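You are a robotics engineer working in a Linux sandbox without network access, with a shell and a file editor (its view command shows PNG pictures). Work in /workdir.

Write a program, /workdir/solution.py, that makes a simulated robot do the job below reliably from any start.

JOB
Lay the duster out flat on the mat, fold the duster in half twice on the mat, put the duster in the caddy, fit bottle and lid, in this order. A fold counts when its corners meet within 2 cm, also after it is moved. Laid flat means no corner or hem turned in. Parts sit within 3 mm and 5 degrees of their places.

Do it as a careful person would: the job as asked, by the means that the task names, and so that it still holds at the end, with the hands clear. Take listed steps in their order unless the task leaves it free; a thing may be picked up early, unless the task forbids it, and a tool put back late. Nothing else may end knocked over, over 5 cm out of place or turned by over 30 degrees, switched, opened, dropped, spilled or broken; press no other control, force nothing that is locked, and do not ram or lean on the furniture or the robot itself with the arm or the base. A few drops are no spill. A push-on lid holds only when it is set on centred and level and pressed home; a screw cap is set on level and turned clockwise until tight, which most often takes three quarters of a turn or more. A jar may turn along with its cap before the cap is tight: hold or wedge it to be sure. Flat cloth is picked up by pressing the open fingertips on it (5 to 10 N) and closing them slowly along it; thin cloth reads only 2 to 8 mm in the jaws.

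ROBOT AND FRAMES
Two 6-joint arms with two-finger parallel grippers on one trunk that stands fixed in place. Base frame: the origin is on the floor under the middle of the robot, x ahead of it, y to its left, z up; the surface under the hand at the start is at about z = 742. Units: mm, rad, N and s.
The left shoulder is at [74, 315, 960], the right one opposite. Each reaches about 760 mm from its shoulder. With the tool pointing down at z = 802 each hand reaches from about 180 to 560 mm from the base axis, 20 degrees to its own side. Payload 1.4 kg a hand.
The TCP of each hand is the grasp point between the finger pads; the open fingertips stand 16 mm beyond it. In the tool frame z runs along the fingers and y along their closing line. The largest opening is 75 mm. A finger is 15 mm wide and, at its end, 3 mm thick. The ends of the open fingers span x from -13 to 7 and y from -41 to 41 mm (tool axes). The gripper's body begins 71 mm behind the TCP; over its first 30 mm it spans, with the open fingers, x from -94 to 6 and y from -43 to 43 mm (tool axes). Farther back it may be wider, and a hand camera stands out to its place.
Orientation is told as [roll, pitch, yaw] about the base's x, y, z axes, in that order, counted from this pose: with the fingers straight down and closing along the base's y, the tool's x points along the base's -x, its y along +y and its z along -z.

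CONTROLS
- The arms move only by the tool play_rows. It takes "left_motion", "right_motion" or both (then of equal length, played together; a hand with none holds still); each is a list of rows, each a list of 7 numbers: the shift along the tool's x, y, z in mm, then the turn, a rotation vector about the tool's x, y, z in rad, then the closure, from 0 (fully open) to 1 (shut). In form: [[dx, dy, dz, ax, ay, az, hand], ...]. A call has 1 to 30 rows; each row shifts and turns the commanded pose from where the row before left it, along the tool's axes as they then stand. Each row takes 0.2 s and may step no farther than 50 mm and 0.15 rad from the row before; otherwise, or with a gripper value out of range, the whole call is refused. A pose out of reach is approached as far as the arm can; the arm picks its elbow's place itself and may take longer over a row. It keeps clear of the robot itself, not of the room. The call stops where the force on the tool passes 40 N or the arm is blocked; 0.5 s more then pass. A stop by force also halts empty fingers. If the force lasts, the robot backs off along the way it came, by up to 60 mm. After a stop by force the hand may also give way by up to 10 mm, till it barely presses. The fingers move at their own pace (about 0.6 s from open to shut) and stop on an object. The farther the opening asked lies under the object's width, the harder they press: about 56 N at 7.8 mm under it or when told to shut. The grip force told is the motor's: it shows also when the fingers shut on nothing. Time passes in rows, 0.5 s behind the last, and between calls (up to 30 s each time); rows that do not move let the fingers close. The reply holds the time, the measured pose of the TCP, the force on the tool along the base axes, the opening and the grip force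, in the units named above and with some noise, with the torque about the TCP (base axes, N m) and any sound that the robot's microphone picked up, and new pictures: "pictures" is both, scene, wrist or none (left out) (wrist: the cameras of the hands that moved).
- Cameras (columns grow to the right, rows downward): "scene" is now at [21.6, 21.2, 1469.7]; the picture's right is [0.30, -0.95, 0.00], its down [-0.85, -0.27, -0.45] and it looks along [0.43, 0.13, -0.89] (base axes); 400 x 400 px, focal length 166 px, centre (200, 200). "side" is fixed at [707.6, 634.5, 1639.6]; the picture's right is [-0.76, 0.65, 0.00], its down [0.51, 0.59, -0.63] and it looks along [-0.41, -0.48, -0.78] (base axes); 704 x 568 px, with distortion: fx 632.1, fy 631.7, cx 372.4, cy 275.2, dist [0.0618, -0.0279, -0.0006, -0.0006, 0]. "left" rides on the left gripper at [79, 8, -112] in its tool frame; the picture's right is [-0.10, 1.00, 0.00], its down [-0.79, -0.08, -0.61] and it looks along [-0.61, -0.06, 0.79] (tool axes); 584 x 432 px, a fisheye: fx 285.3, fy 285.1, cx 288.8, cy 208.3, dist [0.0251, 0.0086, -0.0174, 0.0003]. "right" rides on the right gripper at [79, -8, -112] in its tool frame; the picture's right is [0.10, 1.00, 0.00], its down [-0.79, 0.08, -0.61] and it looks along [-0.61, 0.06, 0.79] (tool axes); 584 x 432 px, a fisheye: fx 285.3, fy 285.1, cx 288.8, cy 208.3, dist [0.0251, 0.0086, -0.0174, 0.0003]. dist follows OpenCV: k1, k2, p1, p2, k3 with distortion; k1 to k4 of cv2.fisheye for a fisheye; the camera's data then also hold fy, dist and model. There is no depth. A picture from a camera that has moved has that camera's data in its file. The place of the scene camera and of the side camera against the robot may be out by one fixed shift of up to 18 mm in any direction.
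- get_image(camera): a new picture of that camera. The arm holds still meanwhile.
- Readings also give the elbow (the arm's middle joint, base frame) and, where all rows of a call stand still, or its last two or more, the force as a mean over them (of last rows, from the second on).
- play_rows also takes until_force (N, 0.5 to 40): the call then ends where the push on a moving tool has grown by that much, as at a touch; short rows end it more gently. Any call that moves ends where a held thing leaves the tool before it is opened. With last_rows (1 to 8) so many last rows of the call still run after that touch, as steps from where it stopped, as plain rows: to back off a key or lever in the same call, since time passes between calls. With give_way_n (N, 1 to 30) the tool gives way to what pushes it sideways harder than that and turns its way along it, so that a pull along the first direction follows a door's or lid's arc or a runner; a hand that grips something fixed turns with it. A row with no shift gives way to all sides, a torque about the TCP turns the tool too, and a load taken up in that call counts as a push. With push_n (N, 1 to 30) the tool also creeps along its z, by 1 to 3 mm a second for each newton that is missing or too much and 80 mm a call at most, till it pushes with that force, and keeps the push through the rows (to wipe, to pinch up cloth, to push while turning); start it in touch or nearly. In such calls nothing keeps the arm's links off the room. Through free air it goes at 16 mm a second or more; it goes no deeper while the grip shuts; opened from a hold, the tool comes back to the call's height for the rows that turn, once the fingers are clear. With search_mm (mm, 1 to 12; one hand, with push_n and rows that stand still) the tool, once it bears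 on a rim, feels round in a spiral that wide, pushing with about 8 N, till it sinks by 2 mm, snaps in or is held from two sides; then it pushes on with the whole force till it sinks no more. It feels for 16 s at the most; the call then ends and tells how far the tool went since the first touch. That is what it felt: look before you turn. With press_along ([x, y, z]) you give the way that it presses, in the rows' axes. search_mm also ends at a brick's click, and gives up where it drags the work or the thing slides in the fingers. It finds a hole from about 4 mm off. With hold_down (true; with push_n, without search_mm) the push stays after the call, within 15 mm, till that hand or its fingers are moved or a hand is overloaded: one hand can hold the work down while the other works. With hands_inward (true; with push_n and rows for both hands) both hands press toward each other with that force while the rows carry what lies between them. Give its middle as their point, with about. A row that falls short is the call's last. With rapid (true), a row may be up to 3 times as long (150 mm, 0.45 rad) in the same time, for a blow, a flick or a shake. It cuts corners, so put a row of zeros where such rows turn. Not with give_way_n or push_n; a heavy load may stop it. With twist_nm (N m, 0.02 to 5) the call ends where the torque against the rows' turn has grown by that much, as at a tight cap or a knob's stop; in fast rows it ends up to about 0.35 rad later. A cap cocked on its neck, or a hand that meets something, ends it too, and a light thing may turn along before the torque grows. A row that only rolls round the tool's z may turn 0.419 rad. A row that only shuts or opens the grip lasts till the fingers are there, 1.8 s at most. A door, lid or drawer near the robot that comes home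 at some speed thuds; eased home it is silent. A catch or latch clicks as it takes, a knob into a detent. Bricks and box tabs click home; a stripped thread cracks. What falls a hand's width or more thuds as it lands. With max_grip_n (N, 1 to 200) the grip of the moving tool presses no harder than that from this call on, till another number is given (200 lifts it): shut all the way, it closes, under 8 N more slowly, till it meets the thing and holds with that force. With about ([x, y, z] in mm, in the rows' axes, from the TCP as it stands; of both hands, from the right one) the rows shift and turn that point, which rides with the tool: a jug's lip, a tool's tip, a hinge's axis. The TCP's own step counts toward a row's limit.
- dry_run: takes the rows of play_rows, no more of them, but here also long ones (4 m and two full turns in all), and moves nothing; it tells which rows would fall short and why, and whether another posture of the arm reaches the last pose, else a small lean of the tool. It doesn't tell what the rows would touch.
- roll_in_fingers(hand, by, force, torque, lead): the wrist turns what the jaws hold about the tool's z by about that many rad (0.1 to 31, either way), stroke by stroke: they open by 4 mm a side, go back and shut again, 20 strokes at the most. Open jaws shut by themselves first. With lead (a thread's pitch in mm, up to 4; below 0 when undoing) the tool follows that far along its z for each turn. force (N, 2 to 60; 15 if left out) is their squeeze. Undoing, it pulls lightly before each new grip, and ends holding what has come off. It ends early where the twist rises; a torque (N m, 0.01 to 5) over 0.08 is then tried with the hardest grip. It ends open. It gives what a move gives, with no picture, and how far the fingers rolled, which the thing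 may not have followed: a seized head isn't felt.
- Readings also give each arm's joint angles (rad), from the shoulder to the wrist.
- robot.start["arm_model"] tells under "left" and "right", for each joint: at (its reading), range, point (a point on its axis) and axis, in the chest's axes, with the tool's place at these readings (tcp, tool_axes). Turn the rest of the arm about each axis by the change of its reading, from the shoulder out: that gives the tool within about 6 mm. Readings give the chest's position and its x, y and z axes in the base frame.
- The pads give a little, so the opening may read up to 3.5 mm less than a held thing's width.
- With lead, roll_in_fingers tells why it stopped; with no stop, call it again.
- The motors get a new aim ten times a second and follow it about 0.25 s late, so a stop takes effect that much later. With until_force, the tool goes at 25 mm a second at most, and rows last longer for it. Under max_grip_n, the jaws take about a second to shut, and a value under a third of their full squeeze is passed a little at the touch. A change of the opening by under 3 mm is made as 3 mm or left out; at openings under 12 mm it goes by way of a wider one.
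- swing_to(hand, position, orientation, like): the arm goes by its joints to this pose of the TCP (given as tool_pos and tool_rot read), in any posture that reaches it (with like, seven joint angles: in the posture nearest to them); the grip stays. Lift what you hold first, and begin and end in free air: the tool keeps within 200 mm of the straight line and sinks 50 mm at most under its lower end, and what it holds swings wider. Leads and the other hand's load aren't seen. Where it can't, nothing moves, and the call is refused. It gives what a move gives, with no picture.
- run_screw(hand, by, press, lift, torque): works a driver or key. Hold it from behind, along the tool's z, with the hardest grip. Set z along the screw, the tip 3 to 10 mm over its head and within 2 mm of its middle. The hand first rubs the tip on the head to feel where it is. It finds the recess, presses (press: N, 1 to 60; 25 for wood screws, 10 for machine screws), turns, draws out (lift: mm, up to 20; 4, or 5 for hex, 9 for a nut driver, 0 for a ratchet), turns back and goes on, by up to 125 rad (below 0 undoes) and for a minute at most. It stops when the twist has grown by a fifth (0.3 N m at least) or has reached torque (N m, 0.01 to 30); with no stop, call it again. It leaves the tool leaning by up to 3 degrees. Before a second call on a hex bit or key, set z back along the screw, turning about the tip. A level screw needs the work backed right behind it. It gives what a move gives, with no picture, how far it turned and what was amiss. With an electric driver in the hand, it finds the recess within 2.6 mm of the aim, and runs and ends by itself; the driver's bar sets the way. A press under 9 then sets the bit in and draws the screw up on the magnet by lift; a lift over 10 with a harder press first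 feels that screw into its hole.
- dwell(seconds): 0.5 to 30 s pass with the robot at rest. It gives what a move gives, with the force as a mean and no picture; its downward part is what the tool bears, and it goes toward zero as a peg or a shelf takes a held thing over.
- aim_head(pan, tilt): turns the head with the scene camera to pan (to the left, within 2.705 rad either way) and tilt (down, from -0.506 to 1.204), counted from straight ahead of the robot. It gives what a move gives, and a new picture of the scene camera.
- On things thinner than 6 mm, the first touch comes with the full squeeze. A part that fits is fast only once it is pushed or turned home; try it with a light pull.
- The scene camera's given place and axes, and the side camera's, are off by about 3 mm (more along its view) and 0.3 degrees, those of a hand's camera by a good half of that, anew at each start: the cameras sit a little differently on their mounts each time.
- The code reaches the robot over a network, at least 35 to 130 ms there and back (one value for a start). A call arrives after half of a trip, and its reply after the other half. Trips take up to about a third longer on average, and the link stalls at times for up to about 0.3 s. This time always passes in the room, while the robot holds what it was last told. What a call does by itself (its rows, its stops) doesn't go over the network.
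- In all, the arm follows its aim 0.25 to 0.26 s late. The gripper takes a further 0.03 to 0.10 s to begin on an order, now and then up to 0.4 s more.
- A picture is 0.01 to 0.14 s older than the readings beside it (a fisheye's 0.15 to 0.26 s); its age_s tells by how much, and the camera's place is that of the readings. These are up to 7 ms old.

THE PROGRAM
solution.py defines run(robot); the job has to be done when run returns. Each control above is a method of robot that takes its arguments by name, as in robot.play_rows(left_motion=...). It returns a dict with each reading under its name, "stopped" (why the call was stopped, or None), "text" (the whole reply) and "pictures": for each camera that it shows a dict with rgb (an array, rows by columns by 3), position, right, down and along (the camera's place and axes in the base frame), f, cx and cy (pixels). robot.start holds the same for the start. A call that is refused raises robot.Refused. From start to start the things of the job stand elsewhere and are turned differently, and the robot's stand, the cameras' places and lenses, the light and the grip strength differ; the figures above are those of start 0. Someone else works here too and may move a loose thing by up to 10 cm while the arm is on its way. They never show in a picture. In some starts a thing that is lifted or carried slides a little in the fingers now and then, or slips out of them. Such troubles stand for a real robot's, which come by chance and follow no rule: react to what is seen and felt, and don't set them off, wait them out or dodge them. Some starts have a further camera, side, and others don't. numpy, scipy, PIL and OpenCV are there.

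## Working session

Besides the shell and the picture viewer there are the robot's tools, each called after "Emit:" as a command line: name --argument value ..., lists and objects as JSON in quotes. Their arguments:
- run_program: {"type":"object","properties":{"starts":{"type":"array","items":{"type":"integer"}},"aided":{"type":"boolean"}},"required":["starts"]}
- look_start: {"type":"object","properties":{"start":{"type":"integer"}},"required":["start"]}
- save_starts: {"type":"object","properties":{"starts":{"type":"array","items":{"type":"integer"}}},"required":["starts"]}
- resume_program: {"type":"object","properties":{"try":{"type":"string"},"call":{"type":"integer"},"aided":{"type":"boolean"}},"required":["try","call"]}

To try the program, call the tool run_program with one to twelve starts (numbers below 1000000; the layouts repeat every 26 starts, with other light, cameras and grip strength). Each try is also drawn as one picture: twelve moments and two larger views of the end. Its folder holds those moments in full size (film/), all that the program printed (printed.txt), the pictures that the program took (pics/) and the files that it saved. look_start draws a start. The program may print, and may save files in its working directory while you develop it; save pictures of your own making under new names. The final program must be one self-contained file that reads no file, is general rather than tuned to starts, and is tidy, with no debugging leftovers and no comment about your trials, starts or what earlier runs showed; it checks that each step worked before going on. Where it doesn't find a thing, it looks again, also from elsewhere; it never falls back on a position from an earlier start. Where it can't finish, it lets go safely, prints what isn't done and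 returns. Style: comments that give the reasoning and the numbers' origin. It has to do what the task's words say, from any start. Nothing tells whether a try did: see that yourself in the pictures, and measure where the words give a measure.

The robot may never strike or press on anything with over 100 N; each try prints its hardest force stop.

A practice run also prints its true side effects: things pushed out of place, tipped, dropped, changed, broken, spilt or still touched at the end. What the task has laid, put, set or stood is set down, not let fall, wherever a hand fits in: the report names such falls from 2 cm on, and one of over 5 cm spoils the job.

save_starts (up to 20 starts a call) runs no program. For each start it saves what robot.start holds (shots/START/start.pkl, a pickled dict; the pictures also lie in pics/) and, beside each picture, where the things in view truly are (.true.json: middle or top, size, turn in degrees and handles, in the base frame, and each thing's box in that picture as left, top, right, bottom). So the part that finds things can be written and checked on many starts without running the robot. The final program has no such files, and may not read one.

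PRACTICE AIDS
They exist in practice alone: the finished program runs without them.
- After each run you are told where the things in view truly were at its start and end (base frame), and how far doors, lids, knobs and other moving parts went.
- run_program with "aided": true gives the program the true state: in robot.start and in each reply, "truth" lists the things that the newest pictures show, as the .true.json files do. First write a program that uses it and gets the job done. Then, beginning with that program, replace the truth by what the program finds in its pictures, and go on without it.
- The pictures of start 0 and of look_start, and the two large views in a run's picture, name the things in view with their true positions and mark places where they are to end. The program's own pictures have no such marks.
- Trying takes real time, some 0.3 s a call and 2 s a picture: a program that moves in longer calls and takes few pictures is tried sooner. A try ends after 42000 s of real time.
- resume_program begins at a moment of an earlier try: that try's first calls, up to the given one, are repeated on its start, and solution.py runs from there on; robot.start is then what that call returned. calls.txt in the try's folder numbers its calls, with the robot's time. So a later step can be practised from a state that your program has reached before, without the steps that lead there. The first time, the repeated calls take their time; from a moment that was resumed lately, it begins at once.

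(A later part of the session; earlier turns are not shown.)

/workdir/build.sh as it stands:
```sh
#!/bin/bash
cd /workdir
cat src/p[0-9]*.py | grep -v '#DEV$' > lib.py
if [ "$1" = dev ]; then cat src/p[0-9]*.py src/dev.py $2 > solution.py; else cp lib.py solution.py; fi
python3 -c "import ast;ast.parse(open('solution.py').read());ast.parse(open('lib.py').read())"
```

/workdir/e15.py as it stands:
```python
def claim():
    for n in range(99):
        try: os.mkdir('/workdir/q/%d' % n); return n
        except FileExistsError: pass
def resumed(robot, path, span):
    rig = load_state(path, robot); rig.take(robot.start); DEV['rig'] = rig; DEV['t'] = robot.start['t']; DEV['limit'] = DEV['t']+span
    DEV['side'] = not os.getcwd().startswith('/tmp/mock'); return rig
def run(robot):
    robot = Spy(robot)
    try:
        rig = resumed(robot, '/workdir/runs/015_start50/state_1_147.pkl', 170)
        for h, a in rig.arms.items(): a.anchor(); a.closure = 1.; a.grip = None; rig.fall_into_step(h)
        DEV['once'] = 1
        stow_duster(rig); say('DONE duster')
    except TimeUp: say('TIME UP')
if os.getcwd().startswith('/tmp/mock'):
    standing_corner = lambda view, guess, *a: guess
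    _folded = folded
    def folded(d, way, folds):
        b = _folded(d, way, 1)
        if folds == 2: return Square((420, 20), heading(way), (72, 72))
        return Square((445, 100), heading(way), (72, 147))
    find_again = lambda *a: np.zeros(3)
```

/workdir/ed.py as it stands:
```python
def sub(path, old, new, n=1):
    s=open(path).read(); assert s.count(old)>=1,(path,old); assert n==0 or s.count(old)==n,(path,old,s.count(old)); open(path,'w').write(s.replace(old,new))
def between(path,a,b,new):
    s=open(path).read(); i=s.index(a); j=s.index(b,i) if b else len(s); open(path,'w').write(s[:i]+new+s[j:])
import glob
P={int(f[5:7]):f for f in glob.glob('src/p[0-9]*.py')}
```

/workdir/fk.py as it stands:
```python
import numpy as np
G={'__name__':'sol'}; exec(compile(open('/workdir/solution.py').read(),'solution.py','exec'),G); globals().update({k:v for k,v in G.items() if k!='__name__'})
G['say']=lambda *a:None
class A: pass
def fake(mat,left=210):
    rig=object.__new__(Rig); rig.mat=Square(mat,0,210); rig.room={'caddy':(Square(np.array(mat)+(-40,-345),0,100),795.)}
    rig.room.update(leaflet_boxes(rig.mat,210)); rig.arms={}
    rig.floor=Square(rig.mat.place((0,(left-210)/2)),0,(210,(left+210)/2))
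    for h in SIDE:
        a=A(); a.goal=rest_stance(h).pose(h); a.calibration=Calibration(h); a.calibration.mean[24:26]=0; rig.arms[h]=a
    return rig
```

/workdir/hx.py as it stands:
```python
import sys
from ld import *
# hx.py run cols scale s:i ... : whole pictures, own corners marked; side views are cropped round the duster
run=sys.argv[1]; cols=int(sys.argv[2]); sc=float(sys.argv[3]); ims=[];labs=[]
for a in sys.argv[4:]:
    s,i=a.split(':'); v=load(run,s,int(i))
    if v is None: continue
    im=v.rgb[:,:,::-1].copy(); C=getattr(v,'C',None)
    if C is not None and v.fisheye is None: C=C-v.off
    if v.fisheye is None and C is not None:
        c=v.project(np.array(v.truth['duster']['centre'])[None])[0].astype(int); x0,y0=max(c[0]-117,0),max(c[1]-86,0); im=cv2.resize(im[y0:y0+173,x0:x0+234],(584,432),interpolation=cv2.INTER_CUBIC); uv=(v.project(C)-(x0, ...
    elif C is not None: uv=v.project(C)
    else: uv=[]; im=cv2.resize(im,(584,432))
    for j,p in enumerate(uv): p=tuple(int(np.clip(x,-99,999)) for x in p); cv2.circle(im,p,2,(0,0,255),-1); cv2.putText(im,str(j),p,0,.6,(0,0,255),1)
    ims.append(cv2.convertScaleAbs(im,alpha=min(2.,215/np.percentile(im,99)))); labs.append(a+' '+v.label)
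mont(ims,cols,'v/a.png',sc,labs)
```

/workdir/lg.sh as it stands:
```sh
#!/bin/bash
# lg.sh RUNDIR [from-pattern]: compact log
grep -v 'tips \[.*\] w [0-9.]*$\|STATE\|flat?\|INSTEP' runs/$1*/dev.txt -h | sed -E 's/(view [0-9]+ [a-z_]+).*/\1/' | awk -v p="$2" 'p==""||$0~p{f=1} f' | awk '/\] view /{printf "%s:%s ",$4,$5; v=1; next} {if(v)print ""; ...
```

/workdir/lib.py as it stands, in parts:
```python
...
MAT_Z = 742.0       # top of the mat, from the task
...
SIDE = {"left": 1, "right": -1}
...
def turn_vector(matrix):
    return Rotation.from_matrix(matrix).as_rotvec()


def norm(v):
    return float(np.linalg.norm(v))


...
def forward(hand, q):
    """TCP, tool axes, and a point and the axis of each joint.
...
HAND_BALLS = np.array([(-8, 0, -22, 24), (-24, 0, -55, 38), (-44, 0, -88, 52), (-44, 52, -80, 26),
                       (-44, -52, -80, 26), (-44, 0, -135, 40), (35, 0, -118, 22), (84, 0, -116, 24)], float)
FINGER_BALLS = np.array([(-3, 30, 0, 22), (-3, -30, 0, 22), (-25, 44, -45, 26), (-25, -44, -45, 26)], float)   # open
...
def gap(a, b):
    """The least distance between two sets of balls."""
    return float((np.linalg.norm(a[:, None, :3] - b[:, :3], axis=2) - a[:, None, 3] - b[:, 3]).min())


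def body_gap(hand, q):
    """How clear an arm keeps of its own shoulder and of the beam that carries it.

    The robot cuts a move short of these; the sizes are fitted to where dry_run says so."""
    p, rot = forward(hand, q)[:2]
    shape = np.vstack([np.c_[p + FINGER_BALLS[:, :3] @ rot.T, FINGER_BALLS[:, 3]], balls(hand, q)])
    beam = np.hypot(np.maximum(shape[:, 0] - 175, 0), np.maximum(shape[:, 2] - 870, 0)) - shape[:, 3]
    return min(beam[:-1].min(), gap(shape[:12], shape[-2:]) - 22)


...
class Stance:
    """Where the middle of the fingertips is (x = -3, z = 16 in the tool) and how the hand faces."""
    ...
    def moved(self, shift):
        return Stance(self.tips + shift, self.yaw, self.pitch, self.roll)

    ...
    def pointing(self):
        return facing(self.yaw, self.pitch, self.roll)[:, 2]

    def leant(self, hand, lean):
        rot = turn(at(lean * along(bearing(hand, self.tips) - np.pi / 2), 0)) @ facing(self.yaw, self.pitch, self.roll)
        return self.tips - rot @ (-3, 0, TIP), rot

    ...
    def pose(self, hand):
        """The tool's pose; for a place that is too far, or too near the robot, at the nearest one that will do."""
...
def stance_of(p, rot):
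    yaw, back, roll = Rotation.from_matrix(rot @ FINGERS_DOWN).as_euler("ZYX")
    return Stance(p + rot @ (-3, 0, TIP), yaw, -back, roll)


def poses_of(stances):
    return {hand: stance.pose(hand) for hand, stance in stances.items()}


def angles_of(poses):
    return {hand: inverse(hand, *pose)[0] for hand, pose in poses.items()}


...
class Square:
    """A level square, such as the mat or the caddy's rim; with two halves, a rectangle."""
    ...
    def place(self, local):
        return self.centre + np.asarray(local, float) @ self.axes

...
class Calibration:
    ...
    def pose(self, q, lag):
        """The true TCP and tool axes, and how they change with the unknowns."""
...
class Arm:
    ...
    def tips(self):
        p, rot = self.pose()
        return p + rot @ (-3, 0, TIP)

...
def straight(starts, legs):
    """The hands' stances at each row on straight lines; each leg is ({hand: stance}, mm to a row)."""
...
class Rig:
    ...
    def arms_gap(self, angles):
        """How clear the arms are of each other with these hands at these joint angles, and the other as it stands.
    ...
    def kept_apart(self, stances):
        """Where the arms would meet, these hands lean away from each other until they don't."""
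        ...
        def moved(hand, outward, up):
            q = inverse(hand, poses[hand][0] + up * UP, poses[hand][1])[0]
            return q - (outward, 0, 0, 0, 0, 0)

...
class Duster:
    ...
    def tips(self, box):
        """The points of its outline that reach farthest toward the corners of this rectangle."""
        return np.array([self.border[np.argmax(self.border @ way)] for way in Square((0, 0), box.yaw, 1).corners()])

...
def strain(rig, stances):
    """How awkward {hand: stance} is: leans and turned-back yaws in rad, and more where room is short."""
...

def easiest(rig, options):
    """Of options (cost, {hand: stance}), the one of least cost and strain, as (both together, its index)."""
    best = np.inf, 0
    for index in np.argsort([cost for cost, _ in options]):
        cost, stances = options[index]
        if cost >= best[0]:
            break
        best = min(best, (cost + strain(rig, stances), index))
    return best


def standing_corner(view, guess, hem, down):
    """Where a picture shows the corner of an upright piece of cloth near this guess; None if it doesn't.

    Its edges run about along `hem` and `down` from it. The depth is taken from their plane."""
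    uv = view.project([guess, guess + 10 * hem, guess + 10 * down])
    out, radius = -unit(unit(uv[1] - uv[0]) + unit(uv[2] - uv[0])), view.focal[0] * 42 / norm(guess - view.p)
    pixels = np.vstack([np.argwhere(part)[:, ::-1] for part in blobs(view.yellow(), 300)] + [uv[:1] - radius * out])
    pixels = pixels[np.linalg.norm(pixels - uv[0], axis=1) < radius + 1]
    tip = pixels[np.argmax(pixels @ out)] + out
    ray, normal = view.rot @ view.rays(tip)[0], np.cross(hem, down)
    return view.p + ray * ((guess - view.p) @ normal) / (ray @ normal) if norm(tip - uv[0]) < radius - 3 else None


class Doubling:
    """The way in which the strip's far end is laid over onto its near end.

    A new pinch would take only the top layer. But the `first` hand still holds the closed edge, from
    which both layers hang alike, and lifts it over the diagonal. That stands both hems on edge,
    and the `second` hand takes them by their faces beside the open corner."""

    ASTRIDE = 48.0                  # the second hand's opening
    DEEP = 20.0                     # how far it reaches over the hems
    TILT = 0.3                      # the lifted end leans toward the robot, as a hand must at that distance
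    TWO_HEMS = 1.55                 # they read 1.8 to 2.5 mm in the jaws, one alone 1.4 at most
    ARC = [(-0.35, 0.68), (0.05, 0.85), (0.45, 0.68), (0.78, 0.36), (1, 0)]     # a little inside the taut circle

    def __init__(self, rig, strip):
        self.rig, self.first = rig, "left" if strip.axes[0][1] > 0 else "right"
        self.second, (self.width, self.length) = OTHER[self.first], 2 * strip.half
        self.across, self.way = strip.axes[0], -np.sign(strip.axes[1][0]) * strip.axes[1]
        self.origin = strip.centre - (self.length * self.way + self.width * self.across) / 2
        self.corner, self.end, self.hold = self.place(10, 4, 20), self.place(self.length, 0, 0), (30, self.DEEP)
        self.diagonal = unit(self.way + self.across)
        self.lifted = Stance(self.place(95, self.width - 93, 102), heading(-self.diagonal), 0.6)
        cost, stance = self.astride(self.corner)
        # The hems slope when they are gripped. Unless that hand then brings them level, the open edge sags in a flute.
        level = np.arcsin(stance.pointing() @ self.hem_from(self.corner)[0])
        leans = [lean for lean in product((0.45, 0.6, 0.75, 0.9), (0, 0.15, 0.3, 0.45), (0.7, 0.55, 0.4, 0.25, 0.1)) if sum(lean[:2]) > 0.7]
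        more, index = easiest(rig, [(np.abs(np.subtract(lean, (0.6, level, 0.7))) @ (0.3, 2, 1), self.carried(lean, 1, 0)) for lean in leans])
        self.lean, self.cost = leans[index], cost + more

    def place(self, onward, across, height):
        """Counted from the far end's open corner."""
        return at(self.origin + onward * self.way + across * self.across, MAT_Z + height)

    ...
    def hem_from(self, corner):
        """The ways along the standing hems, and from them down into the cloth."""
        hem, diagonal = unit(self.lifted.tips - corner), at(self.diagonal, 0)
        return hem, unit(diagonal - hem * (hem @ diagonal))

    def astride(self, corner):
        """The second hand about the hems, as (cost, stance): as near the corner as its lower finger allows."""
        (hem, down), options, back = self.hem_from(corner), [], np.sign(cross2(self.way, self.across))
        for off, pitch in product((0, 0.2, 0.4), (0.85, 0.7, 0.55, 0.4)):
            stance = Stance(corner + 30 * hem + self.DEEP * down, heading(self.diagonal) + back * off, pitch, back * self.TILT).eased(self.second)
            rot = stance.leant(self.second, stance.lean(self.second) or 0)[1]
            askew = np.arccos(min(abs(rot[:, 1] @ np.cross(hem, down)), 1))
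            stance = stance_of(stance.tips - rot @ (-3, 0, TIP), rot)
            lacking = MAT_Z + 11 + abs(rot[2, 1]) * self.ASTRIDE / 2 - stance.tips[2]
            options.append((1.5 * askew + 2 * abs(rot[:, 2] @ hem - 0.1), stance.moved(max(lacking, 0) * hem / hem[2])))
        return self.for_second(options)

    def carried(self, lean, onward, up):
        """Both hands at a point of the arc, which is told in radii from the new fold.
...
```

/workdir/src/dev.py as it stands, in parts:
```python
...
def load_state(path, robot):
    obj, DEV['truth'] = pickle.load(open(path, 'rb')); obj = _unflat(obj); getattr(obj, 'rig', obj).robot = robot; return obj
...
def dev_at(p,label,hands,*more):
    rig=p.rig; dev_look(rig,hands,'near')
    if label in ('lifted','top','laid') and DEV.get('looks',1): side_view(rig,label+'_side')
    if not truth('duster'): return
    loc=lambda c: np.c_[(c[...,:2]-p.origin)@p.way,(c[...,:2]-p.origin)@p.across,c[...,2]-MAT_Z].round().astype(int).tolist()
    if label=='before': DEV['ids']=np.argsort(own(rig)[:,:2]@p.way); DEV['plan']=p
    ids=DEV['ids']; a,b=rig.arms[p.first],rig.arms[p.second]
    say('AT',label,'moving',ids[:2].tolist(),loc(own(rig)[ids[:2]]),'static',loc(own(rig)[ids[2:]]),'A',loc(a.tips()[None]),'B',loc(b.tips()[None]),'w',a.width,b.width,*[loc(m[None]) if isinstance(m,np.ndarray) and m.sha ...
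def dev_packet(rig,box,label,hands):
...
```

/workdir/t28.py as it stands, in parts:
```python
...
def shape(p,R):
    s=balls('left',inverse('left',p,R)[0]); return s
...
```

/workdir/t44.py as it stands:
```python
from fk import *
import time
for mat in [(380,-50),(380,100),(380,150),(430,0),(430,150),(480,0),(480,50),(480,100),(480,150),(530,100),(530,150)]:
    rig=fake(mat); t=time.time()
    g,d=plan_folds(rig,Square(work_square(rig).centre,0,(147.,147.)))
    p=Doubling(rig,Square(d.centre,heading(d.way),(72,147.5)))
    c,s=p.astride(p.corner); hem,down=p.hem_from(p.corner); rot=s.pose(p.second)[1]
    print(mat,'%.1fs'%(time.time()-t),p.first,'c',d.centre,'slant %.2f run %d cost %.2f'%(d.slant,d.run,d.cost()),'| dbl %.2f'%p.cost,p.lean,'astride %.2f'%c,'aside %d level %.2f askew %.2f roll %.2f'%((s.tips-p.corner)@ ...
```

```bash
cd /workdir && cat > t56.py <<'E'
from fk import *
np.set_printoptions(suppress=True,precision=2,linewidth=200)
rig=load_state('runs/035_start50/state_1_26.pkl',None)
p=Doubling(rig,Square((450,102.1),1.85,(75.1,149.6))); print(p.lean); p.hold=(40,21)
c,s=p.astride(p.corner)
for st in straight({p.first:p.lifted,p.second:s},[(p.carried(p.lean,*pt),15) for pt in p.ARC]):
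    k=rig.kept_apart(st); po=poses_of(k); q=angles_of(po)
    print('gap %4d -> %4d'%(rig.arms_gap(angles_of(poses_of(st))),rig.arms_gap(q)),*[(np.array([st[h].yaw,st[h].pitch,st[h].roll]),'%.2f'%norm(turn_vector(po[h][1]@st[h].leant(h,0)[1].T)),q[h][3:],int(norm(stance_of(*po[h]).tips-st[h].tips))) for h in SIDE])
E
python3 t56.py | sed 's/array//g'; python3 hx.py 035 2 1 50:9 50:11 50:12 50:13
```

```text
(0.6, 0.15, 0.7)
gap   35 ->   35 (([-0.52,  0.59, -0.02]), '0.00', ([ 0.29,  1.47, -0.12]), 0) (([ 2.86,  0.55, -0.9 ]), '0.00', ([ 0.48,  0.65, -1.87]), 0)
gap   29 ->   29 (([-0.54,  0.59, -0.04]), '0.00', ([ 0.31,  1.43, -0.15]), 0) (([ 2.78,  0.52, -0.83]), '0.00', ([ 0.45,  0.74, -1.82]), 0)
gap   25 ->   25 (([-0.56,  0.58, -0.07]), '0.00', ([ 0.33,  1.39, -0.18]), 0) (([ 2.7 ,  0.49, -0.76]), '0.00', ([ 0.46,  0.83, -1.78]), 0)
gap   20 ->   20 (([-0.58,  0.57, -0.09]), '0.00', ([ 0.35,  1.35, -0.22]), 0) (([ 2.63,  0.46, -0.69]), '0.00', ([ 0.48,  0.92, -1.74]), 0)
gap   15 ->   15 (([-0.59,  0.57, -0.11]), '0.00', ([ 0.37,  1.31, -0.26]), 0) (([ 2.55,  0.43, -0.62]), '0.00', ([ 0.53,  1.  , -1.69]), 0)
gap   11 ->   11 (([-0.61,  0.56, -0.13]), '0.00', ([ 0.4 ,  1.27, -0.29]), 0) (([ 2.47,  0.4 , -0.56]), '0.00', ([ 0.6 ,  1.08, -1.64]), 0)
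gap    6 ->    6 (([-0.63,  0.56, -0.16]), '0.00', ([ 0.43,  1.23, -0.33]), 0) (([ 2.39,  0.37, -0.49]), '0.00', ([ 0.69,  1.16, -1.58]), 0)
gap    0 ->    0 (([-0.64,  0.55, -0.18]), '0.00', ([ 0.46,  1.2 , -0.37]), 0) (([ 2.31,  0.33, -0.42]), '0.00', ([ 0.8 ,  1.23, -1.52]), 0)
gap   -3 ->    4 (([-0.66,  0.54, -0.2 ]), '0.04', ([ 0.47,  1.12, -0.42]), 0) (([ 2.24,  0.3 , -0.35]), '0.04', ([ 0.9 ,  1.25, -1.45]), 0)
gap   -5 ->    2 (([-0.68,  0.54, -0.22]), '0.04', ([ 0.51,  1.09, -0.47]), 0) (([ 2.16,  0.27, -0.28]), '0.07', ([ 0.92,  1.3 , -1.39]), 0)
gap   -5 ->    2 (([-0.69,  0.53, -0.25]), '0.04', ([ 0.56,  1.06, -0.51]), 0) (([ 2.08,  0.24, -0.21]), '0.13', ([ 0.93,  1.34, -1.33]), 0)
gap   -4 ->    3 (([-0.71,  0.52, -0.27]), '0.04', ([ 0.61,  1.03, -0.56]), 0) (([ 2.  ,  0.21, -0.14]), '0.19', ([ 0.94,  1.37, -1.26]), 0)
gap   -1 ->    6 (([-0.73,  0.52, -0.29]), '0.04', ([ 0.66,  1.01, -0.6 ]), 0) (([ 1.93,  0.18, -0.07]), '0.25', ([ 0.95,  1.4 , -1.19]), 0)
gap    3 ->    3 (([-0.74,  0.51, -0.31]), '0.00', ([ 0.73,  1.02, -0.63]), 0) (([1.85, 0.15, 0.  ]), '0.31', ([ 0.97,  1.44, -1.11]), 0)
gap    2 ->    2 (([-0.85,  0.53, -0.25]), '0.00', ([ 0.71,  1.04, -0.7 ]), 0) (([ 1.85,  0.15, -0.01]), '0.28', ([ 1.01,  1.45, -1.11]), 0)
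gap    0 ->    0 (([-0.95,  0.54, -0.19]), '0.00', ([ 0.69,  1.06, -0.77]), 0) (([ 1.85,  0.15, -0.01]), '0.25', ([ 1.04,  1.45, -1.1 ]), 0)
gap   -3 ->    2 (([-1.05,  0.55, -0.13]), '0.04', ([ 0.65,  1.02, -0.85]), 0) (([ 1.85,  0.15, -0.02]), '0.22', ([ 1.07,  1.41, -1.1 ]), 0)
gap   -6 ->    7 (([-1.16,  0.57, -0.07]), '0.08', ([ 0.6 ,  0.98, -0.93]), 0) (([ 1.85,  0.15, -0.02]), '0.20', ([ 1.11,  1.38, -1.09]), 0)
gap   -8 ->    5 (([-1.26,  0.58, -0.01]), '0.08', ([ 0.57,  0.98, -1.  ]), 0) (([ 1.85,  0.15, -0.03]), '0.17', ([ 1.14,  1.39, -1.09]), 0)
gap   -9 ->    5 (([-1.37,  0.6 ,  0.05]), '0.08', ([ 0.54,  0.97, -1.06]), 0) (([ 1.85,  0.15, -0.04]), '0.15', ([ 1.17,  1.39, -1.08]), 0)
gap  -15 ->    7 (([-1.47,  0.57,  0.1 ]), '0.12', ([ 0.48,  0.95, -1.13]), 0) (([ 1.85,  0.15, -0.08]), '0.12', ([ 1.16,  1.38, -1.06]), 0)
gap  -19 ->    6 (([-1.58,  0.55,  0.16]), '0.12', ([ 0.44,  0.98, -1.18]), 0) (([ 1.85,  0.15, -0.13]), '0.12', ([ 1.  ,  1.41, -1.03]), 0)
gap  -18 ->    6 (([-1.68,  0.53,  0.22]), '0.12', ([ 0.4 ,  0.99, -1.24]), 0) (([ 1.85,  0.15, -0.17]), '0.12', ([ 0.87,  1.44, -1.01]), 0)
gap  -17 ->    6 (([-1.79,  0.5 ,  0.28]), '0.12', ([ 0.35,  1.01, -1.31]), 0) (([ 1.85,  0.15, -0.22]), '0.12', ([ 0.75,  1.47, -0.99]), 0)
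gap  -15 ->    0 (([-1.89,  0.48,  0.33]), '0.08', ([ 0.33,  1.05, -1.38]), 0) (([ 1.85,  0.15, -0.27]), '0.08', ([ 0.69,  1.53, -0.97]), 0)
gap  -12 ->    3 (([-2.  ,  0.46,  0.39]), '0.08', ([ 0.27,  1.05, -1.46]), 0) (([ 1.85,  0.15, -0.31]), '0.08', ([ 0.59,  1.57, -0.95]), 0)
gap  -11 ->    3 (([-2.1 ,  0.41,  0.43]), '0.08', ([ 0.2 ,  1.07, -1.53]), 0) (([ 1.85,  0.15, -0.37]), '0.08', ([ 0.45,  1.61, -0.92]), 0)
gap   -9 ->    5 (([-2.2 ,  0.36,  0.46]), '0.08', ([ 0.12,  1.08, -1.61]), 0) (([ 1.85,  0.15, -0.43]), '0.08', ([ 0.31,  1.66, -0.9 ]), 0)
gap   -6 ->    0 (([-2.31,  0.31,  0.5 ]), '0.04', ([ 0.08,  1.12, -1.7 ]), 0) (([ 1.85,  0.15, -0.49]), '0.04', ([ 0.23,  1.74, -0.88]), 0)
gap   -5 ->    1 (([-2.41,  0.26,  0.54]), '0.04', ([-0.01,  1.12, -1.79]), 0) (([ 1.85,  0.15, -0.55]), '0.04', ([ 0.1 ,  1.8 , -0.86]), 0)
gap   -4 ->    2 (([-2.43,  0.25,  0.54]), '0.04', ([-0.09,  1.13, -1.79]), 0) (([ 1.85,  0.15, -0.58]), '0.04', ([-0.  ,  1.84, -0.84]), 0)
gap   -2 ->    3 (([-2.44,  0.24,  0.55]), '0.04', ([-0.18,  1.14, -1.79]), 0) (([ 1.85,  0.15, -0.62]), '0.04', ([-0.1 ,  1.87, -0.83]), 0)
gap   -1 ->    4 (([-2.46,  0.23,  0.55]), '0.04', ([-0.27,  1.15, -1.79]), 0) (([ 1.85,  0.15, -0.66]), '0.04', ([-0.2 ,  1.92, -0.82]), 0)
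gap    0 ->    6 (([-2.48,  0.22,  0.56]), '0.04', ([-0.37,  1.16, -1.79]), 0) (([ 1.85,  0.15, -0.7 ]), '0.04', ([-0.3 ,  1.96, -0.8 ]), 0)
```

View /workdir/v/a.png

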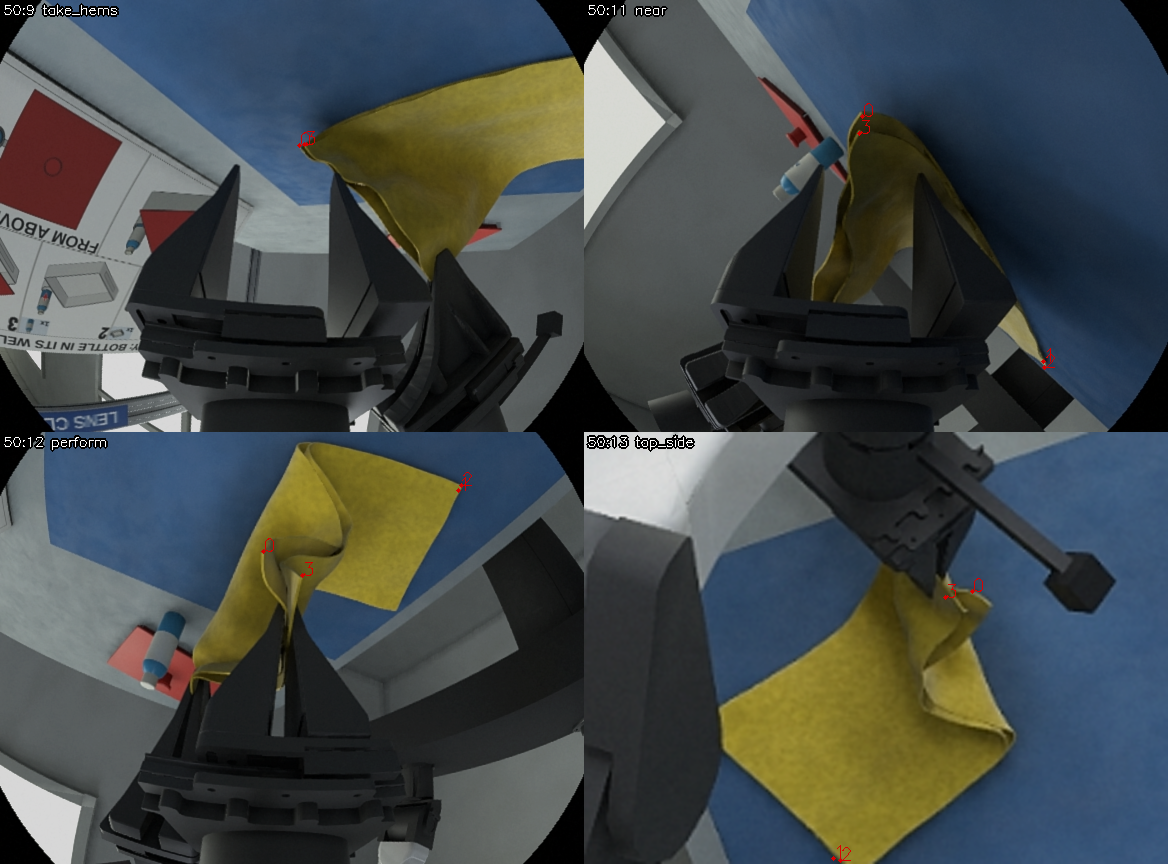

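```bash
cd /workdir && ls runs/035_start50/film runs/035_start50/pics | head -60; tail -12 runs/035_start50/calls.txt
```

```text
runs/035_start50/film:
00_269s.png
01_284s.png
02_284s.png
03_304s.png
04_304s.png
05_320s.png
06_320s.png
07_337s.png
08_337s.png
09_355s.png
10_355s.png
11_356s.png

runs/035_start50/pics:
156_right.json
156_right.png
160_left.json
160_left.png
161_right.json
161_right.png
164_left.json
164_left.png
165_right.json
165_right.png
173_side.json
173_side.png
178_left.json
178_left.png
179_right.json
179_right.png
183_right.json
183_right.png
184_left.json
184_left.png
191_right.json
191_right.png
192_side.json
192_side.png
199_right.json
199_right.png
202_right.json
202_right.png
203_side.json
203_side.png
161 335.1 s play_rows
162 336.1 s play_rows
163 337.1 s play_rows
164 338.1 s play_rows
165 338.2 s get_image
166 340.2 s play_rows
167 346.3 s play_rows
168 346.4 s get_image
169 346.7 s get_image
170 353.5 s play_rows
171 354.7 s play_rows
172 355.5 s play_rows
```

View /workdir/runs/035_start50/film.png

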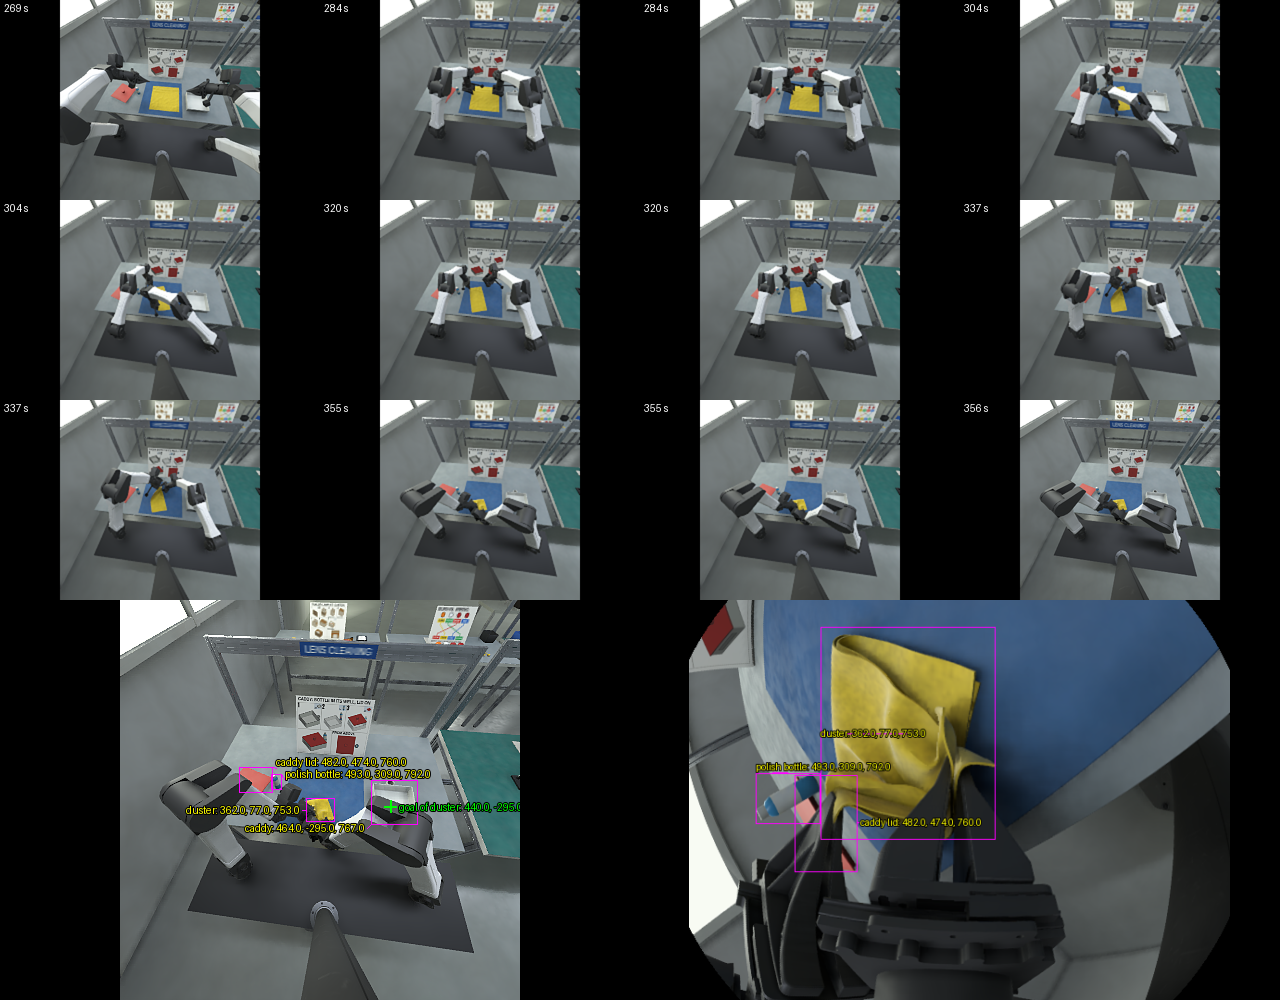

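```bash
cd /workdir && cat > t57.py <<'E'
from fk import *
from scipy.spatial import cKDTree
np.set_printoptions(suppress=True,precision=2,linewidth=200)
BOX=np.array(list(product(np.linspace(-94,6,21),np.linspace(-43,43,18),np.linspace(-101,-71,7))))
def bd(po):
    (p,r),(p2,r2)=po['left'],po['right']; x=(p+BOX@r.T-p2)@r2-(-44,0,-86); d=np.abs(x)-(50,43,15)
    s=np.linalg.norm(np.maximum(d,0),axis=1)+np.minimum(d.max(1),0); i=s.argmin(); return int(s[i]),BOX[i].round(),(x[i]+(-44,0,-86)).round()
rig=load_state('runs/035_start50/state_1_26.pkl',None)
p=Doubling(rig,Square((450,102.1),1.85,(75.1,149.6))); print(p.lean); p.hold=(40,21)
c,s=p.astride(p.corner)
for st in list(straight({p.first:p.lifted,p.second:s},[(p.carried(p.lean,*pt),15) for pt in p.ARC]))[::2]:
    k=rig.kept_apart(st); po=poses_of(k); print(int(rig.arms_gap(angles_of(po))),bd(po))
Q=dict(left=[0.517, 0.206, 2.705, -0.456, 1.106, -1.647],right=[1.128, 0.652, 2.157, -0.2, 1.955, -0.93])
print('stop',bd({h:rig.arms[h].calibration.pose(np.array(Q[h]),np.zeros(6))[:2] for h in Q}),bd({h:forward(h,np.array(Q[h]))[:2] for h in Q}))
for lean,hold in (((.45,.45,.4),(27,22)),((.75,0,.4),(34,20))):
    p.hold=hold; print(lean,[bd(poses_of(rig.kept_apart(p.carried(lean,*pt))))[0] for pt in p.ARC])
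E
python3 t57.py | sed 's/array//g'; python3 - <<'E'
import cv2
a=cv2.imread('/workdir/runs/035_start50/pics/203_side.png'); b=cv2.imread('/workdir/runs/035_start50/pics/192_side.png')
import numpy as np
cv2.imwrite('/workdir/v/a.png',np.hstack([a,b]))
E
```

```text
(0.6, 0.15, 0.7)
35 (61, ([-84., -43., -71.]), ([-146.,  -76., -101.]))
25 (42, ([-84., -43., -71.]), ([-127.,  -68., -108.]))
15 (24, ([-79., -43., -71.]), ([-114.,  -56., -108.]))
6 (11, ([-79., -38., -71.]), ([-102.,  -49., -106.]))
4 (6, ([-89., -38., -71.]), ([ -98.,  -43., -106.]))
2 (1, ([-89., -43., -71.]), ([ -96.,  -40., -101.]))
6 (3, ([-94., -43., -71.]), ([-98., -43., -93.]))
2 (-2, ([-94., -43., -71.]), ([-92., -30., -93.]))
2 (5, ([-94., -43., -71.]), ([-100.,   -3.,  -96.]))
5 (16, ([-94.,  23., -71.]), ([-110.,  -43.,  -82.]))
7 (17, ([-94.,  43., -71.]), ([-111.,  -40.,  -89.]))
6 (13, ([-94.,  43., -71.]), ([-107.,  -32.,  -91.]))
0 (3, ([-94.,  43., -71.]), ([-98., -22., -98.]))
3 (5, ([-94.,  43., -71.]), ([-100.,  -13., -100.]))
0 (3, ([-89.,  43., -71.]), ([ -98.,   -6., -101.]))
2 (8, ([-94.,  43., -71.]), ([-102.,   -2., -105.]))
4 (10, ([-94.,  43., -71.]), ([-103.,   -7., -105.]))
stop (1, ([-94., -18., -71.]), ([ -95.,  -38., -102.])) (8, ([-79.,  -8., -71.]), ([-100.,  -48., -104.]))
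(0.45, 0.45, 0.4) [17, 17, 13, 22, 24]
(0.75, 0, 0.4) [11, 11, 16, 17, 23]
```

View /workdir/v/a.png

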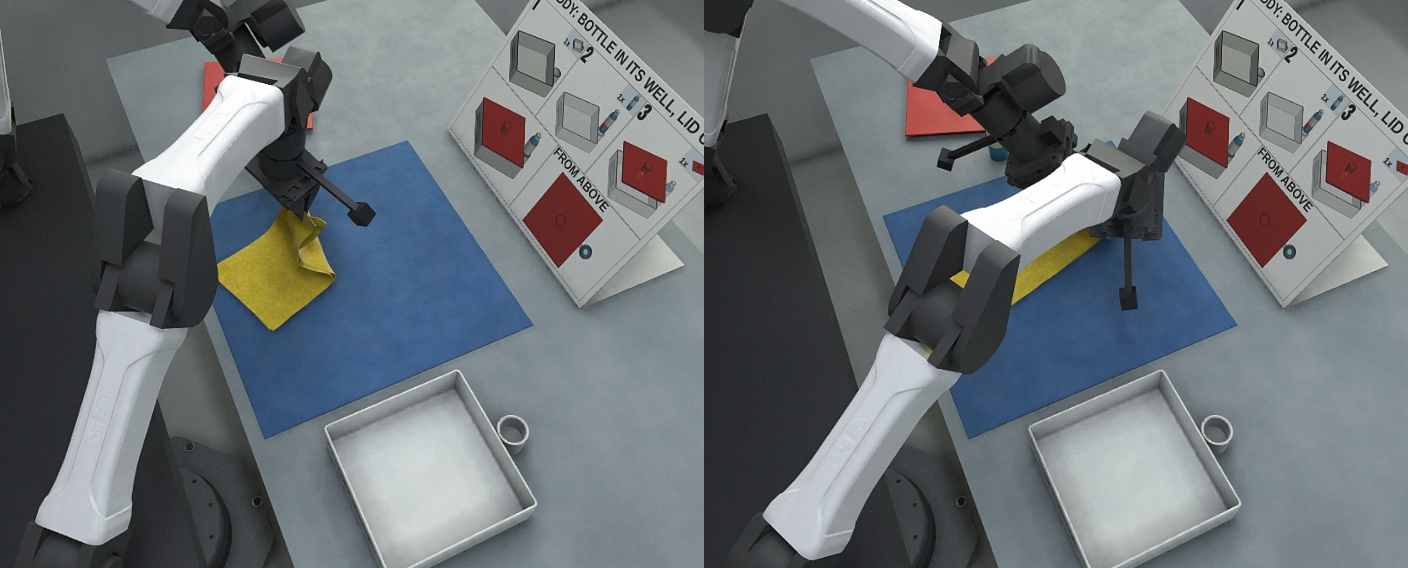

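```bash
cd /workdir && grep -n "HAND_BALLS\|balls(" src/*.py | cut -c1-170; cat > t58.py <<'E'
from ed import *
f=P[1]
sub(f,"(-44, -52, -80, 26), (-44, 0, -135, 40), (35, 0, -118, 22), (84, 0, -116, 24)], float)","(-44, -52, -80, 26), (-80, 29, -86, 21), (-80, -29, -86, 21), (-8, 29, -86, 21), (-8, -29, -86, 21),\n                       (-44, 0, -135, 40), (35, 0, -118, 22), (84, 0, -116, 24)], float)")
sub(f,"gap(shape[:12], shape[-2:])","gap(shape[:len(FINGER_BALLS) + len(HAND_BALLS)], shape[-2:])")
f=P[9]
between(f,'def easiest','def standing_corner','''def easiest(rig, options):
    """Of options (cost, {hand: stance}, ...), the one of least cost and strain, as (both together, its index)."""
    best = np.inf, 0
    for index in np.argsort([option[0] for option in options]):
        cost, *steps = options[index]
        if cost >= best[0]:
            break
        for stances in steps:
            cost += strain(rig, stances) / len(steps) if cost < best[0] else 0
        best = min(best, (cost, index))
    return best


''')
sub(f,"DEEP = 20.0 ","DEEP = 17.0 ")
sub(f,"ASTRIDE = 48.0 ","ASTRIDE = 46.0 ")
sub(f,"self.corner, self.end, self.hold = self.place(10, 4, 20), self.place(self.length, 0, 0), (30, self.DEEP)","self.corner, self.end = self.place(12, 4, 24), self.place(self.length, 0, 0)")
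sub(f,"self.place(95, self.width - 93, 102)","self.place(90, self.width - 88, 113)")
between(f,"        # The hems slope when they are gripped.","        self.lean, self.cost","""        hem = self.hem_from(self.corner)[0]
        self.hold = (stance.tips - self.corner) @ hem, self.DEEP
        # The hems slope when they are gripped. Unless that hand then brings them level, the open edge sags in a flute.
        leans = [lean for lean in product((0.6, 0.75, 0.9), (0, 0.15, 0.3), (0.7, 0.55, 0.4, 0.25, 0.1)) if sum(lean[:2]) > 0.8]
        more, index = easiest(rig, [(np.abs(np.subtract(lean, (0.6, stance.pointing() @ hem, 0.7))) @ (0.3, 2, 1),
                                     self.carried(lean, 1, 0), self.carried(lean, *self.ARC[2])) for lean in leans])
""")
sub(f,"Stance(corner + 30 * hem","Stance(corner + 24 * hem")
sub(f,'''            lacking = MAT_Z + 11 + abs(rot[2, 1]) * self.ASTRIDE / 2 - stance.tips[2]
            options.append((1.5 * askew + 2 * abs(rot[:, 2] @ hem - 0.1), stance.moved(max(lacking, 0) * hem / hem[2])))''','''            lacking = max(MAT_Z + 10 + abs(rot[2, 1]) * self.ASTRIDE / 2 - stance.tips[2], 0)
            options.append((1.5 * askew + 2 * abs(rot[:, 2] @ hem - 0.1) + lacking / 12, stance.moved(lacking * hem / hem[2])))''')
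sub(f,"product((0, 0.2, 0.4), (0.85, 0.7, 0.55, 0.4))","product((0, 0.2, 0.4), (1.0, 0.85, 0.7, 0.55, 0.4))")
sub('src/dev.py',"'w',a.width,b.width,","'w',a.width,b.width,'F',(a.force.round().tolist(),b.force.round().tolist()) if label in('top','laid') else '',")
E
python3 t58.py && ./build.sh dev e15.py && python3 t44.py | cut -c1-200; sed -i 's/p.hold=(40,21)/pass/' t57.py; python3 t57.py | sed 's/array//g' | cut -c1-80
```

```text
src/p01_geometry.py:140:HAND_BALLS = np.array([(-8, 0, -22, 24), (-24, 0, -55, 38), (-44, 0, -88, 52), (-44, 52, -80, 26),
src/p01_geometry.py:145:def balls(hand, q):
src/p01_geometry.py:151:    return np.vstack([np.c_[p + HAND_BALLS[:, :3] @ rot.T, HAND_BALLS[:, 3]], np.c_[arm, radii]])
src/p01_geometry.py:164:    shape = np.vstack([np.c_[p + FINGER_BALLS[:, :3] @ rot.T, FINGER_BALLS[:, 3]], balls(hand, q)])
src/p03_arm.py:218:        shape = balls(hand, q)
src/p03_arm.py:229:        least = gap(*(balls(hand, q) for hand, q in angles.items()))
src/p03_arm.py:232:            least = min(least + 6, gap(*(balls(hand, q - errors[hand][:6]) - np.r_[errors[hand][24:27], 0]
src/p03_arm.py:447:        for *centre, radius in balls(OTHER[hand], self.angles(OTHER[hand])):
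src/p04_looking.py:56:        shape = balls(hand, q)
src/p04_looking.py:58:            apart = gap(shape, balls(OTHER[hand], rig.angles(OTHER[hand])))
(380, -50) 11.1s right c [437.   0.] slant 1.40 run 180 cost 1.62 | dbl 2.68 (0.9, 0, 0.55) astride 1.58 aside 24 level -0.25 askew 0.58 roll 0.23 gap 9 watch 0.00
(380, 100) 8.3s left c [437.   0.] slant -1.40 run 160 cost 1.74 | dbl 2.68 (0.9, 0, 0.55) astride 1.58 aside 23 level -0.25 askew 0.58 roll -0.23 gap 9 watch 0.00
(380, 150) 5.8s left c [437.  33.] slant -1.40 run 160 cost 2.25 | dbl 2.67 (0.9, 0, 0.55) astride 1.58 aside 23 level -0.25 askew 0.58 roll -0.23 gap 9 watch 0.00
(430, 0) 5.8s left c [445.   0.] slant -1.40 run 240 cost 1.42 | dbl 1.66 (0.9, 0, 0.55) astride 1.09 aside 23 level -0.07 askew 0.48 roll -0.37 gap 20 watch 0.00
(430, 150) 2.6s left c [445.  50.] slant -1.27 run 160 cost 1.53 | dbl 2.50 (0.75, 0.15, 0.7) astride 1.41 aside 23 level -0.22 askew 0.50 roll -0.50 gap 14 watch 0.00
(480, 0) 7.3s left c [445.  50.] slant -1.27 run 240 cost 1.00 | dbl 2.12 (0.75, 0.15, 0.7) astride 1.28 aside 23 level -0.10 askew 0.58 roll -0.54 gap 18 watch 0.00
(480, 50) 5.6s left c [445.  50.] slant -1.27 run 240 cost 1.00 | dbl 2.12 (0.75, 0.15, 0.7) astride 1.28 aside 23 level -0.10 askew 0.58 roll -0.54 gap 18 watch 0.00
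(480, 100) 3.4s left c [445. 110.] slant -1.27 run 240 cost 1.29 | dbl 2.05 (0.6, 0.3, 0.7) astride 1.28 aside 23 level -0.04 askew 0.66 roll -0.70 gap 18 watch 0.06
(480, 150) 2.2s left c [445. 110.] slant -1.27 run 200 cost 1.52 | dbl 2.05 (0.6, 0.3, 0.7) astride 1.28 aside 23 level -0.04 askew 0.66 roll -0.70 gap 18 watch 0.06
(530, 100) 0.9s left c [478. 110.] slant -1.27 run 240 cost 1.48 | dbl 1.66 (0.9, 0, 0.7) astride 1.48 aside 23 level -0.04 askew 0.80 roll -0.81 gap 16 watch 0.18
(530, 150) 0.7s left c [478.  50.] slant -1.27 run 160 cost 1.76 | dbl 1.80 (0.9, 0, 0.7) astride 1.48 aside 23 level -0.12 askew 0.68 roll -0.66 gap 13 watch 0.08
(0.75, 0.15, 0.7)
42 (74, ([-89., -43., -71.]), ([-159.,  -79., -103.]))
30 (55, ([-89., -43., -71.]), ([-141.,  -71., -107.]))
19 (39, ([-89., -43., -71.]), ([-128.,  -60., -110.]))
10 (26, ([-94., -43., -71.]), ([-116.,  -50., -113.]))
8 (19, ([-94., -43., -71.]), ([-112.,  -44., -108.]))
13 (21, ([-94., -43., -71.]), ([-116.,  -42.,  -98.]))
23 (32, ([-94., -43., -71.]), ([-127.,  -37.,  -83.]))
17 (29, ([-94., -43., -71.]), ([-124.,  -17.,  -90.]))
16 (29, ([-94., -43., -71.]), ([-124.,    5.,  -93.]))
16 (32, ([-94.,  23., -71.]), ([-126.,  -41.,  -83.]))
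12 (24, ([-94.,  43., -71.]), ([-118.,  -42.,  -93.]))
7 (17, ([-94.,  43., -71.]), ([-112.,  -31.,  -98.]))
10 (17, ([-94.,  43., -71.]), ([-112.,  -23., -100.]))
13 (19, ([-94.,  43., -71.]), ([-114.,  -14., -102.]))
11 (24, ([-94.,  43., -71.]), ([-118.,   -6., -103.]))
13 (30, ([-94.,  43., -71.]), ([-124.,   -4., -103.]))
14 (31, ([-94.,  43., -71.]), ([-126.,   -9., -103.]))
stop (1, ([-94., -18., -71.]), ([ -95.,  -38., -102.])) (8, ([-79.,  -8., -71.])
(0.45, 0.45, 0.4) [17, 17, 13, 22, 24]
(0.75, 0, 0.4) [11, 19, 16, 21, 23]
```

Emit:
resume_program --try "015_start50" --call 126 --aided true

```text
start 50: the program ran to its end; ended at 415 s after 75 calls; force stops 0; side effects: none; picture: runs/036_start50/film.png
truly, at the start (base frame, mm): duster middle [447.0, 56.0, 769.0], its own corners [[445.0, 64.0, 746.0], [468.0, -24.0, 743.0], [445.0, 114.0, 778.0], [463.0, 168.0, 743.0]], 19% lying open; mat top [480.0, 50.0, 742.0], turned -90.0 degrees; caddy top [440.0, -295.0, 744.0], turned -90.0 degrees; polish bottle middle [493.0, 309.0, 792.0], turned 132.0 degrees; caddy lid middle [482.0, 474.0, 760.0], turned 161.0 degrees; caddy middle [464.0, -295.0, 767.0], turned -90.0 degrees
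truly, at the end (base frame, mm): duster middle [418.0, -301.0, 753.0], its own corners [[354.0, -262.0, 776.0], [346.0, -247.0, 770.0], [348.0, -245.0, 779.0], [400.0, -294.0, 747.0]], 24% lying open; mat top [480.0, 50.0, 742.0], turned -90.0 degrees; caddy top [440.0, -295.0, 744.0], turned -90.0 degrees; polish bottle middle [493.0, 309.0, 792.0], turned 132.0 degrees; caddy lid middle [482.0, 474.0, 760.0], turned 161.0 degrees; caddy middle [464.0, -295.0, 767.0], turned -90.0 degrees
```

```bash
cd /workdir; ./lg.sh 036 | cut -c1-300 | tail -n +6
```

```text
[12 291s] PINCH right Spot [ 470.6 -127.8  744. ] q 0.00 angle 0.00 own 2 147.89 bite 44.00 draw 0.00 cost 0.00 yaw 90 pitch -0.00 shift [ 0. -1.  0.] err [-0.3 -1.5  0.8] F [ 0.5 -0.3  8.1]
[14 295s] lifted [2.1, 2.1]
[14 295s] drape [445. 110.] twist -1.28 way [-29.8  95.5] run 240 width 264.92 cost 0.89
4:draped_side 5:laid 
[20 308s]   tips left [556.2 196.3 755.2] w 2.10
6:laid 
[21 308s]   tips right [304.6 118.2 751.7] w 2.10
7:look_at 8:fold_twice 
[26 318s] FOLD size [148.5 297.7] at [448.3  99.5] yaw 1.87 stray -13.77 2.13 spread 0.50 gaps [297.7   5.  297.    2.8 298.9 295.8] top 766.00 open 0.51
[26 318s] doubling left cost 1.90 lean (0.75, 0.15, 0.7) origin [612.4  72.7] way [-95.5 -29.6]
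[27 323s] AT before moving [0, 3] [[0, 3, 3], [2, 4, 5]] static [[298, 4, 1], [299, 1, 4]] A [[17, 136, 14]] B [[47, -46, 75]] w 2.10 45.80 F 
9:take_hems 10:lifted_side 
[32 329s] AT lifted moving [0, 3] [[9, -1, 28], [25, -12, 30]] static [[297, 3, 1], [298, 1, 4]] A [[91, 62, 113]] B [[45, -47, 74]] w 2.10 45.80 F  [[9, 0, 28]]
11:near 
[38 339s]   tips right [578.3  82.4 771.2] w 45.80
[38 339s] AT astride moving [0, 3] [[13, -2, 25], [58, 4, 1]] static [[297, 3, 1], [298, 1, 4]] A [[92, 62, 113]] B [[30, 19, 29]] w 2.10 45.80 F  [22.2 17.3] err [1.0, -1.0, -1.0] cost 1.23 level -0.02 askew 0
[39 342s] AT shut moving [0, 3] [[18, 0, 19], [47, -5, 18]] static [[297, 3, 1], [298, 1, 4]] A [[92, 62, 113]] B [[32, 19, 25]] w 2.10 1.80 F 
12:perform 13:top_side 
[42 347s] AT top moving [0, 3] [[156, -1, 121], [215, 50, 30]] static [[291, 1, 1], [292, -2, 4]] A [[156, 131, 120]] B [[155, 26, 115]] w 2.10 1.80 F ([6.0, -0.0, -0.0], [1.0, 1.0, -3.0]) 1 [[291, -1, 2]]
14:near 
[46 356s]   tips right [343.7  11.3 760.1] w 1.80
15:laid_side 
[47 356s] AT laid moving [0, 3] [[281, -6, 23], [233, 66, 3]] static [[291, 1, 1], [292, -2, 4]] A [[270, 129, 20]] B [[275, 21, 18]] w 2.10 1.80 F ([-2.0, -0.0, -5.0], [-1.0, -4.0, 2.0])
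16:look_at 17:look_at 
[53 371s] AT after moving [0, 3] [[281, 2, 8], [233, 66, 3]] static [[291, 0, 1], [292, -2, 5]] A [[121, 73, 171]] B [[183, 49, 168]] w 0.00 0.00 F 
[53 371s] FOLD size [147.  150.4] at [373.   82.2] yaw 0.41 stray -3.39 2.32 spread 0.26 gaps [12.1  5.  90.5 80.8 11.8 87.7] top 768.00 open 0.27
18:look_at 19:pinch 
[62 390s] PINCH right Spot [440.5 111.4 744. ] q 0.00 angle 0.00 own 3 83.00 bite 56 draw 28.00 cost 0.40 yaw 113 pitch 0.50 shift [0. 0. 0.] err [-0.1  0.1  1.6] F [-3.  -3.5  7.5]
[64 393s] lifted [4.5]
20:near 
[65 393s]   tips right [399.1  96.5 761.6] w 4.50
21:held_side 22:near 
[70 408s]   tips right [ 441.6 -346.5  762.8] w 4.50
23:inside_side 24:look_at 
[75 415s] in caddy -8.16
[75 415s] FOLD size [149.4 148.8] at [ 417.7 -292.9] yaw -1.30 stray -22.44 4.24 spread 0.25 gaps [18.   9.4 78.3 63.1 18.3 75.2] top 779.00 open 0.24
[75 415s] TIME UP
[66 393s] PK held [[8, -18, 7], [-11, -20, 1], [-11, -22, 4], [15, 60, 3]] at [344.7  -0.6] max 86.98 tips [399.1  96.5 761.6] w 4.50
[71 408s] PK inside [[34, 13, 9], [-29, 14, 26], [-28, 17, 34], [23, -44, 5]] at [ 374.5 -256.1] max 84.63 tips [ 441.6 -346.5  762.8] w 4.50
```

```bash
cd /workdir && python3 hx.py 036 3 0.8 50:9 50:11 50:12 50:14 50:17 50:20 50:22 50:23 50:24
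```

```text
(no output)
```

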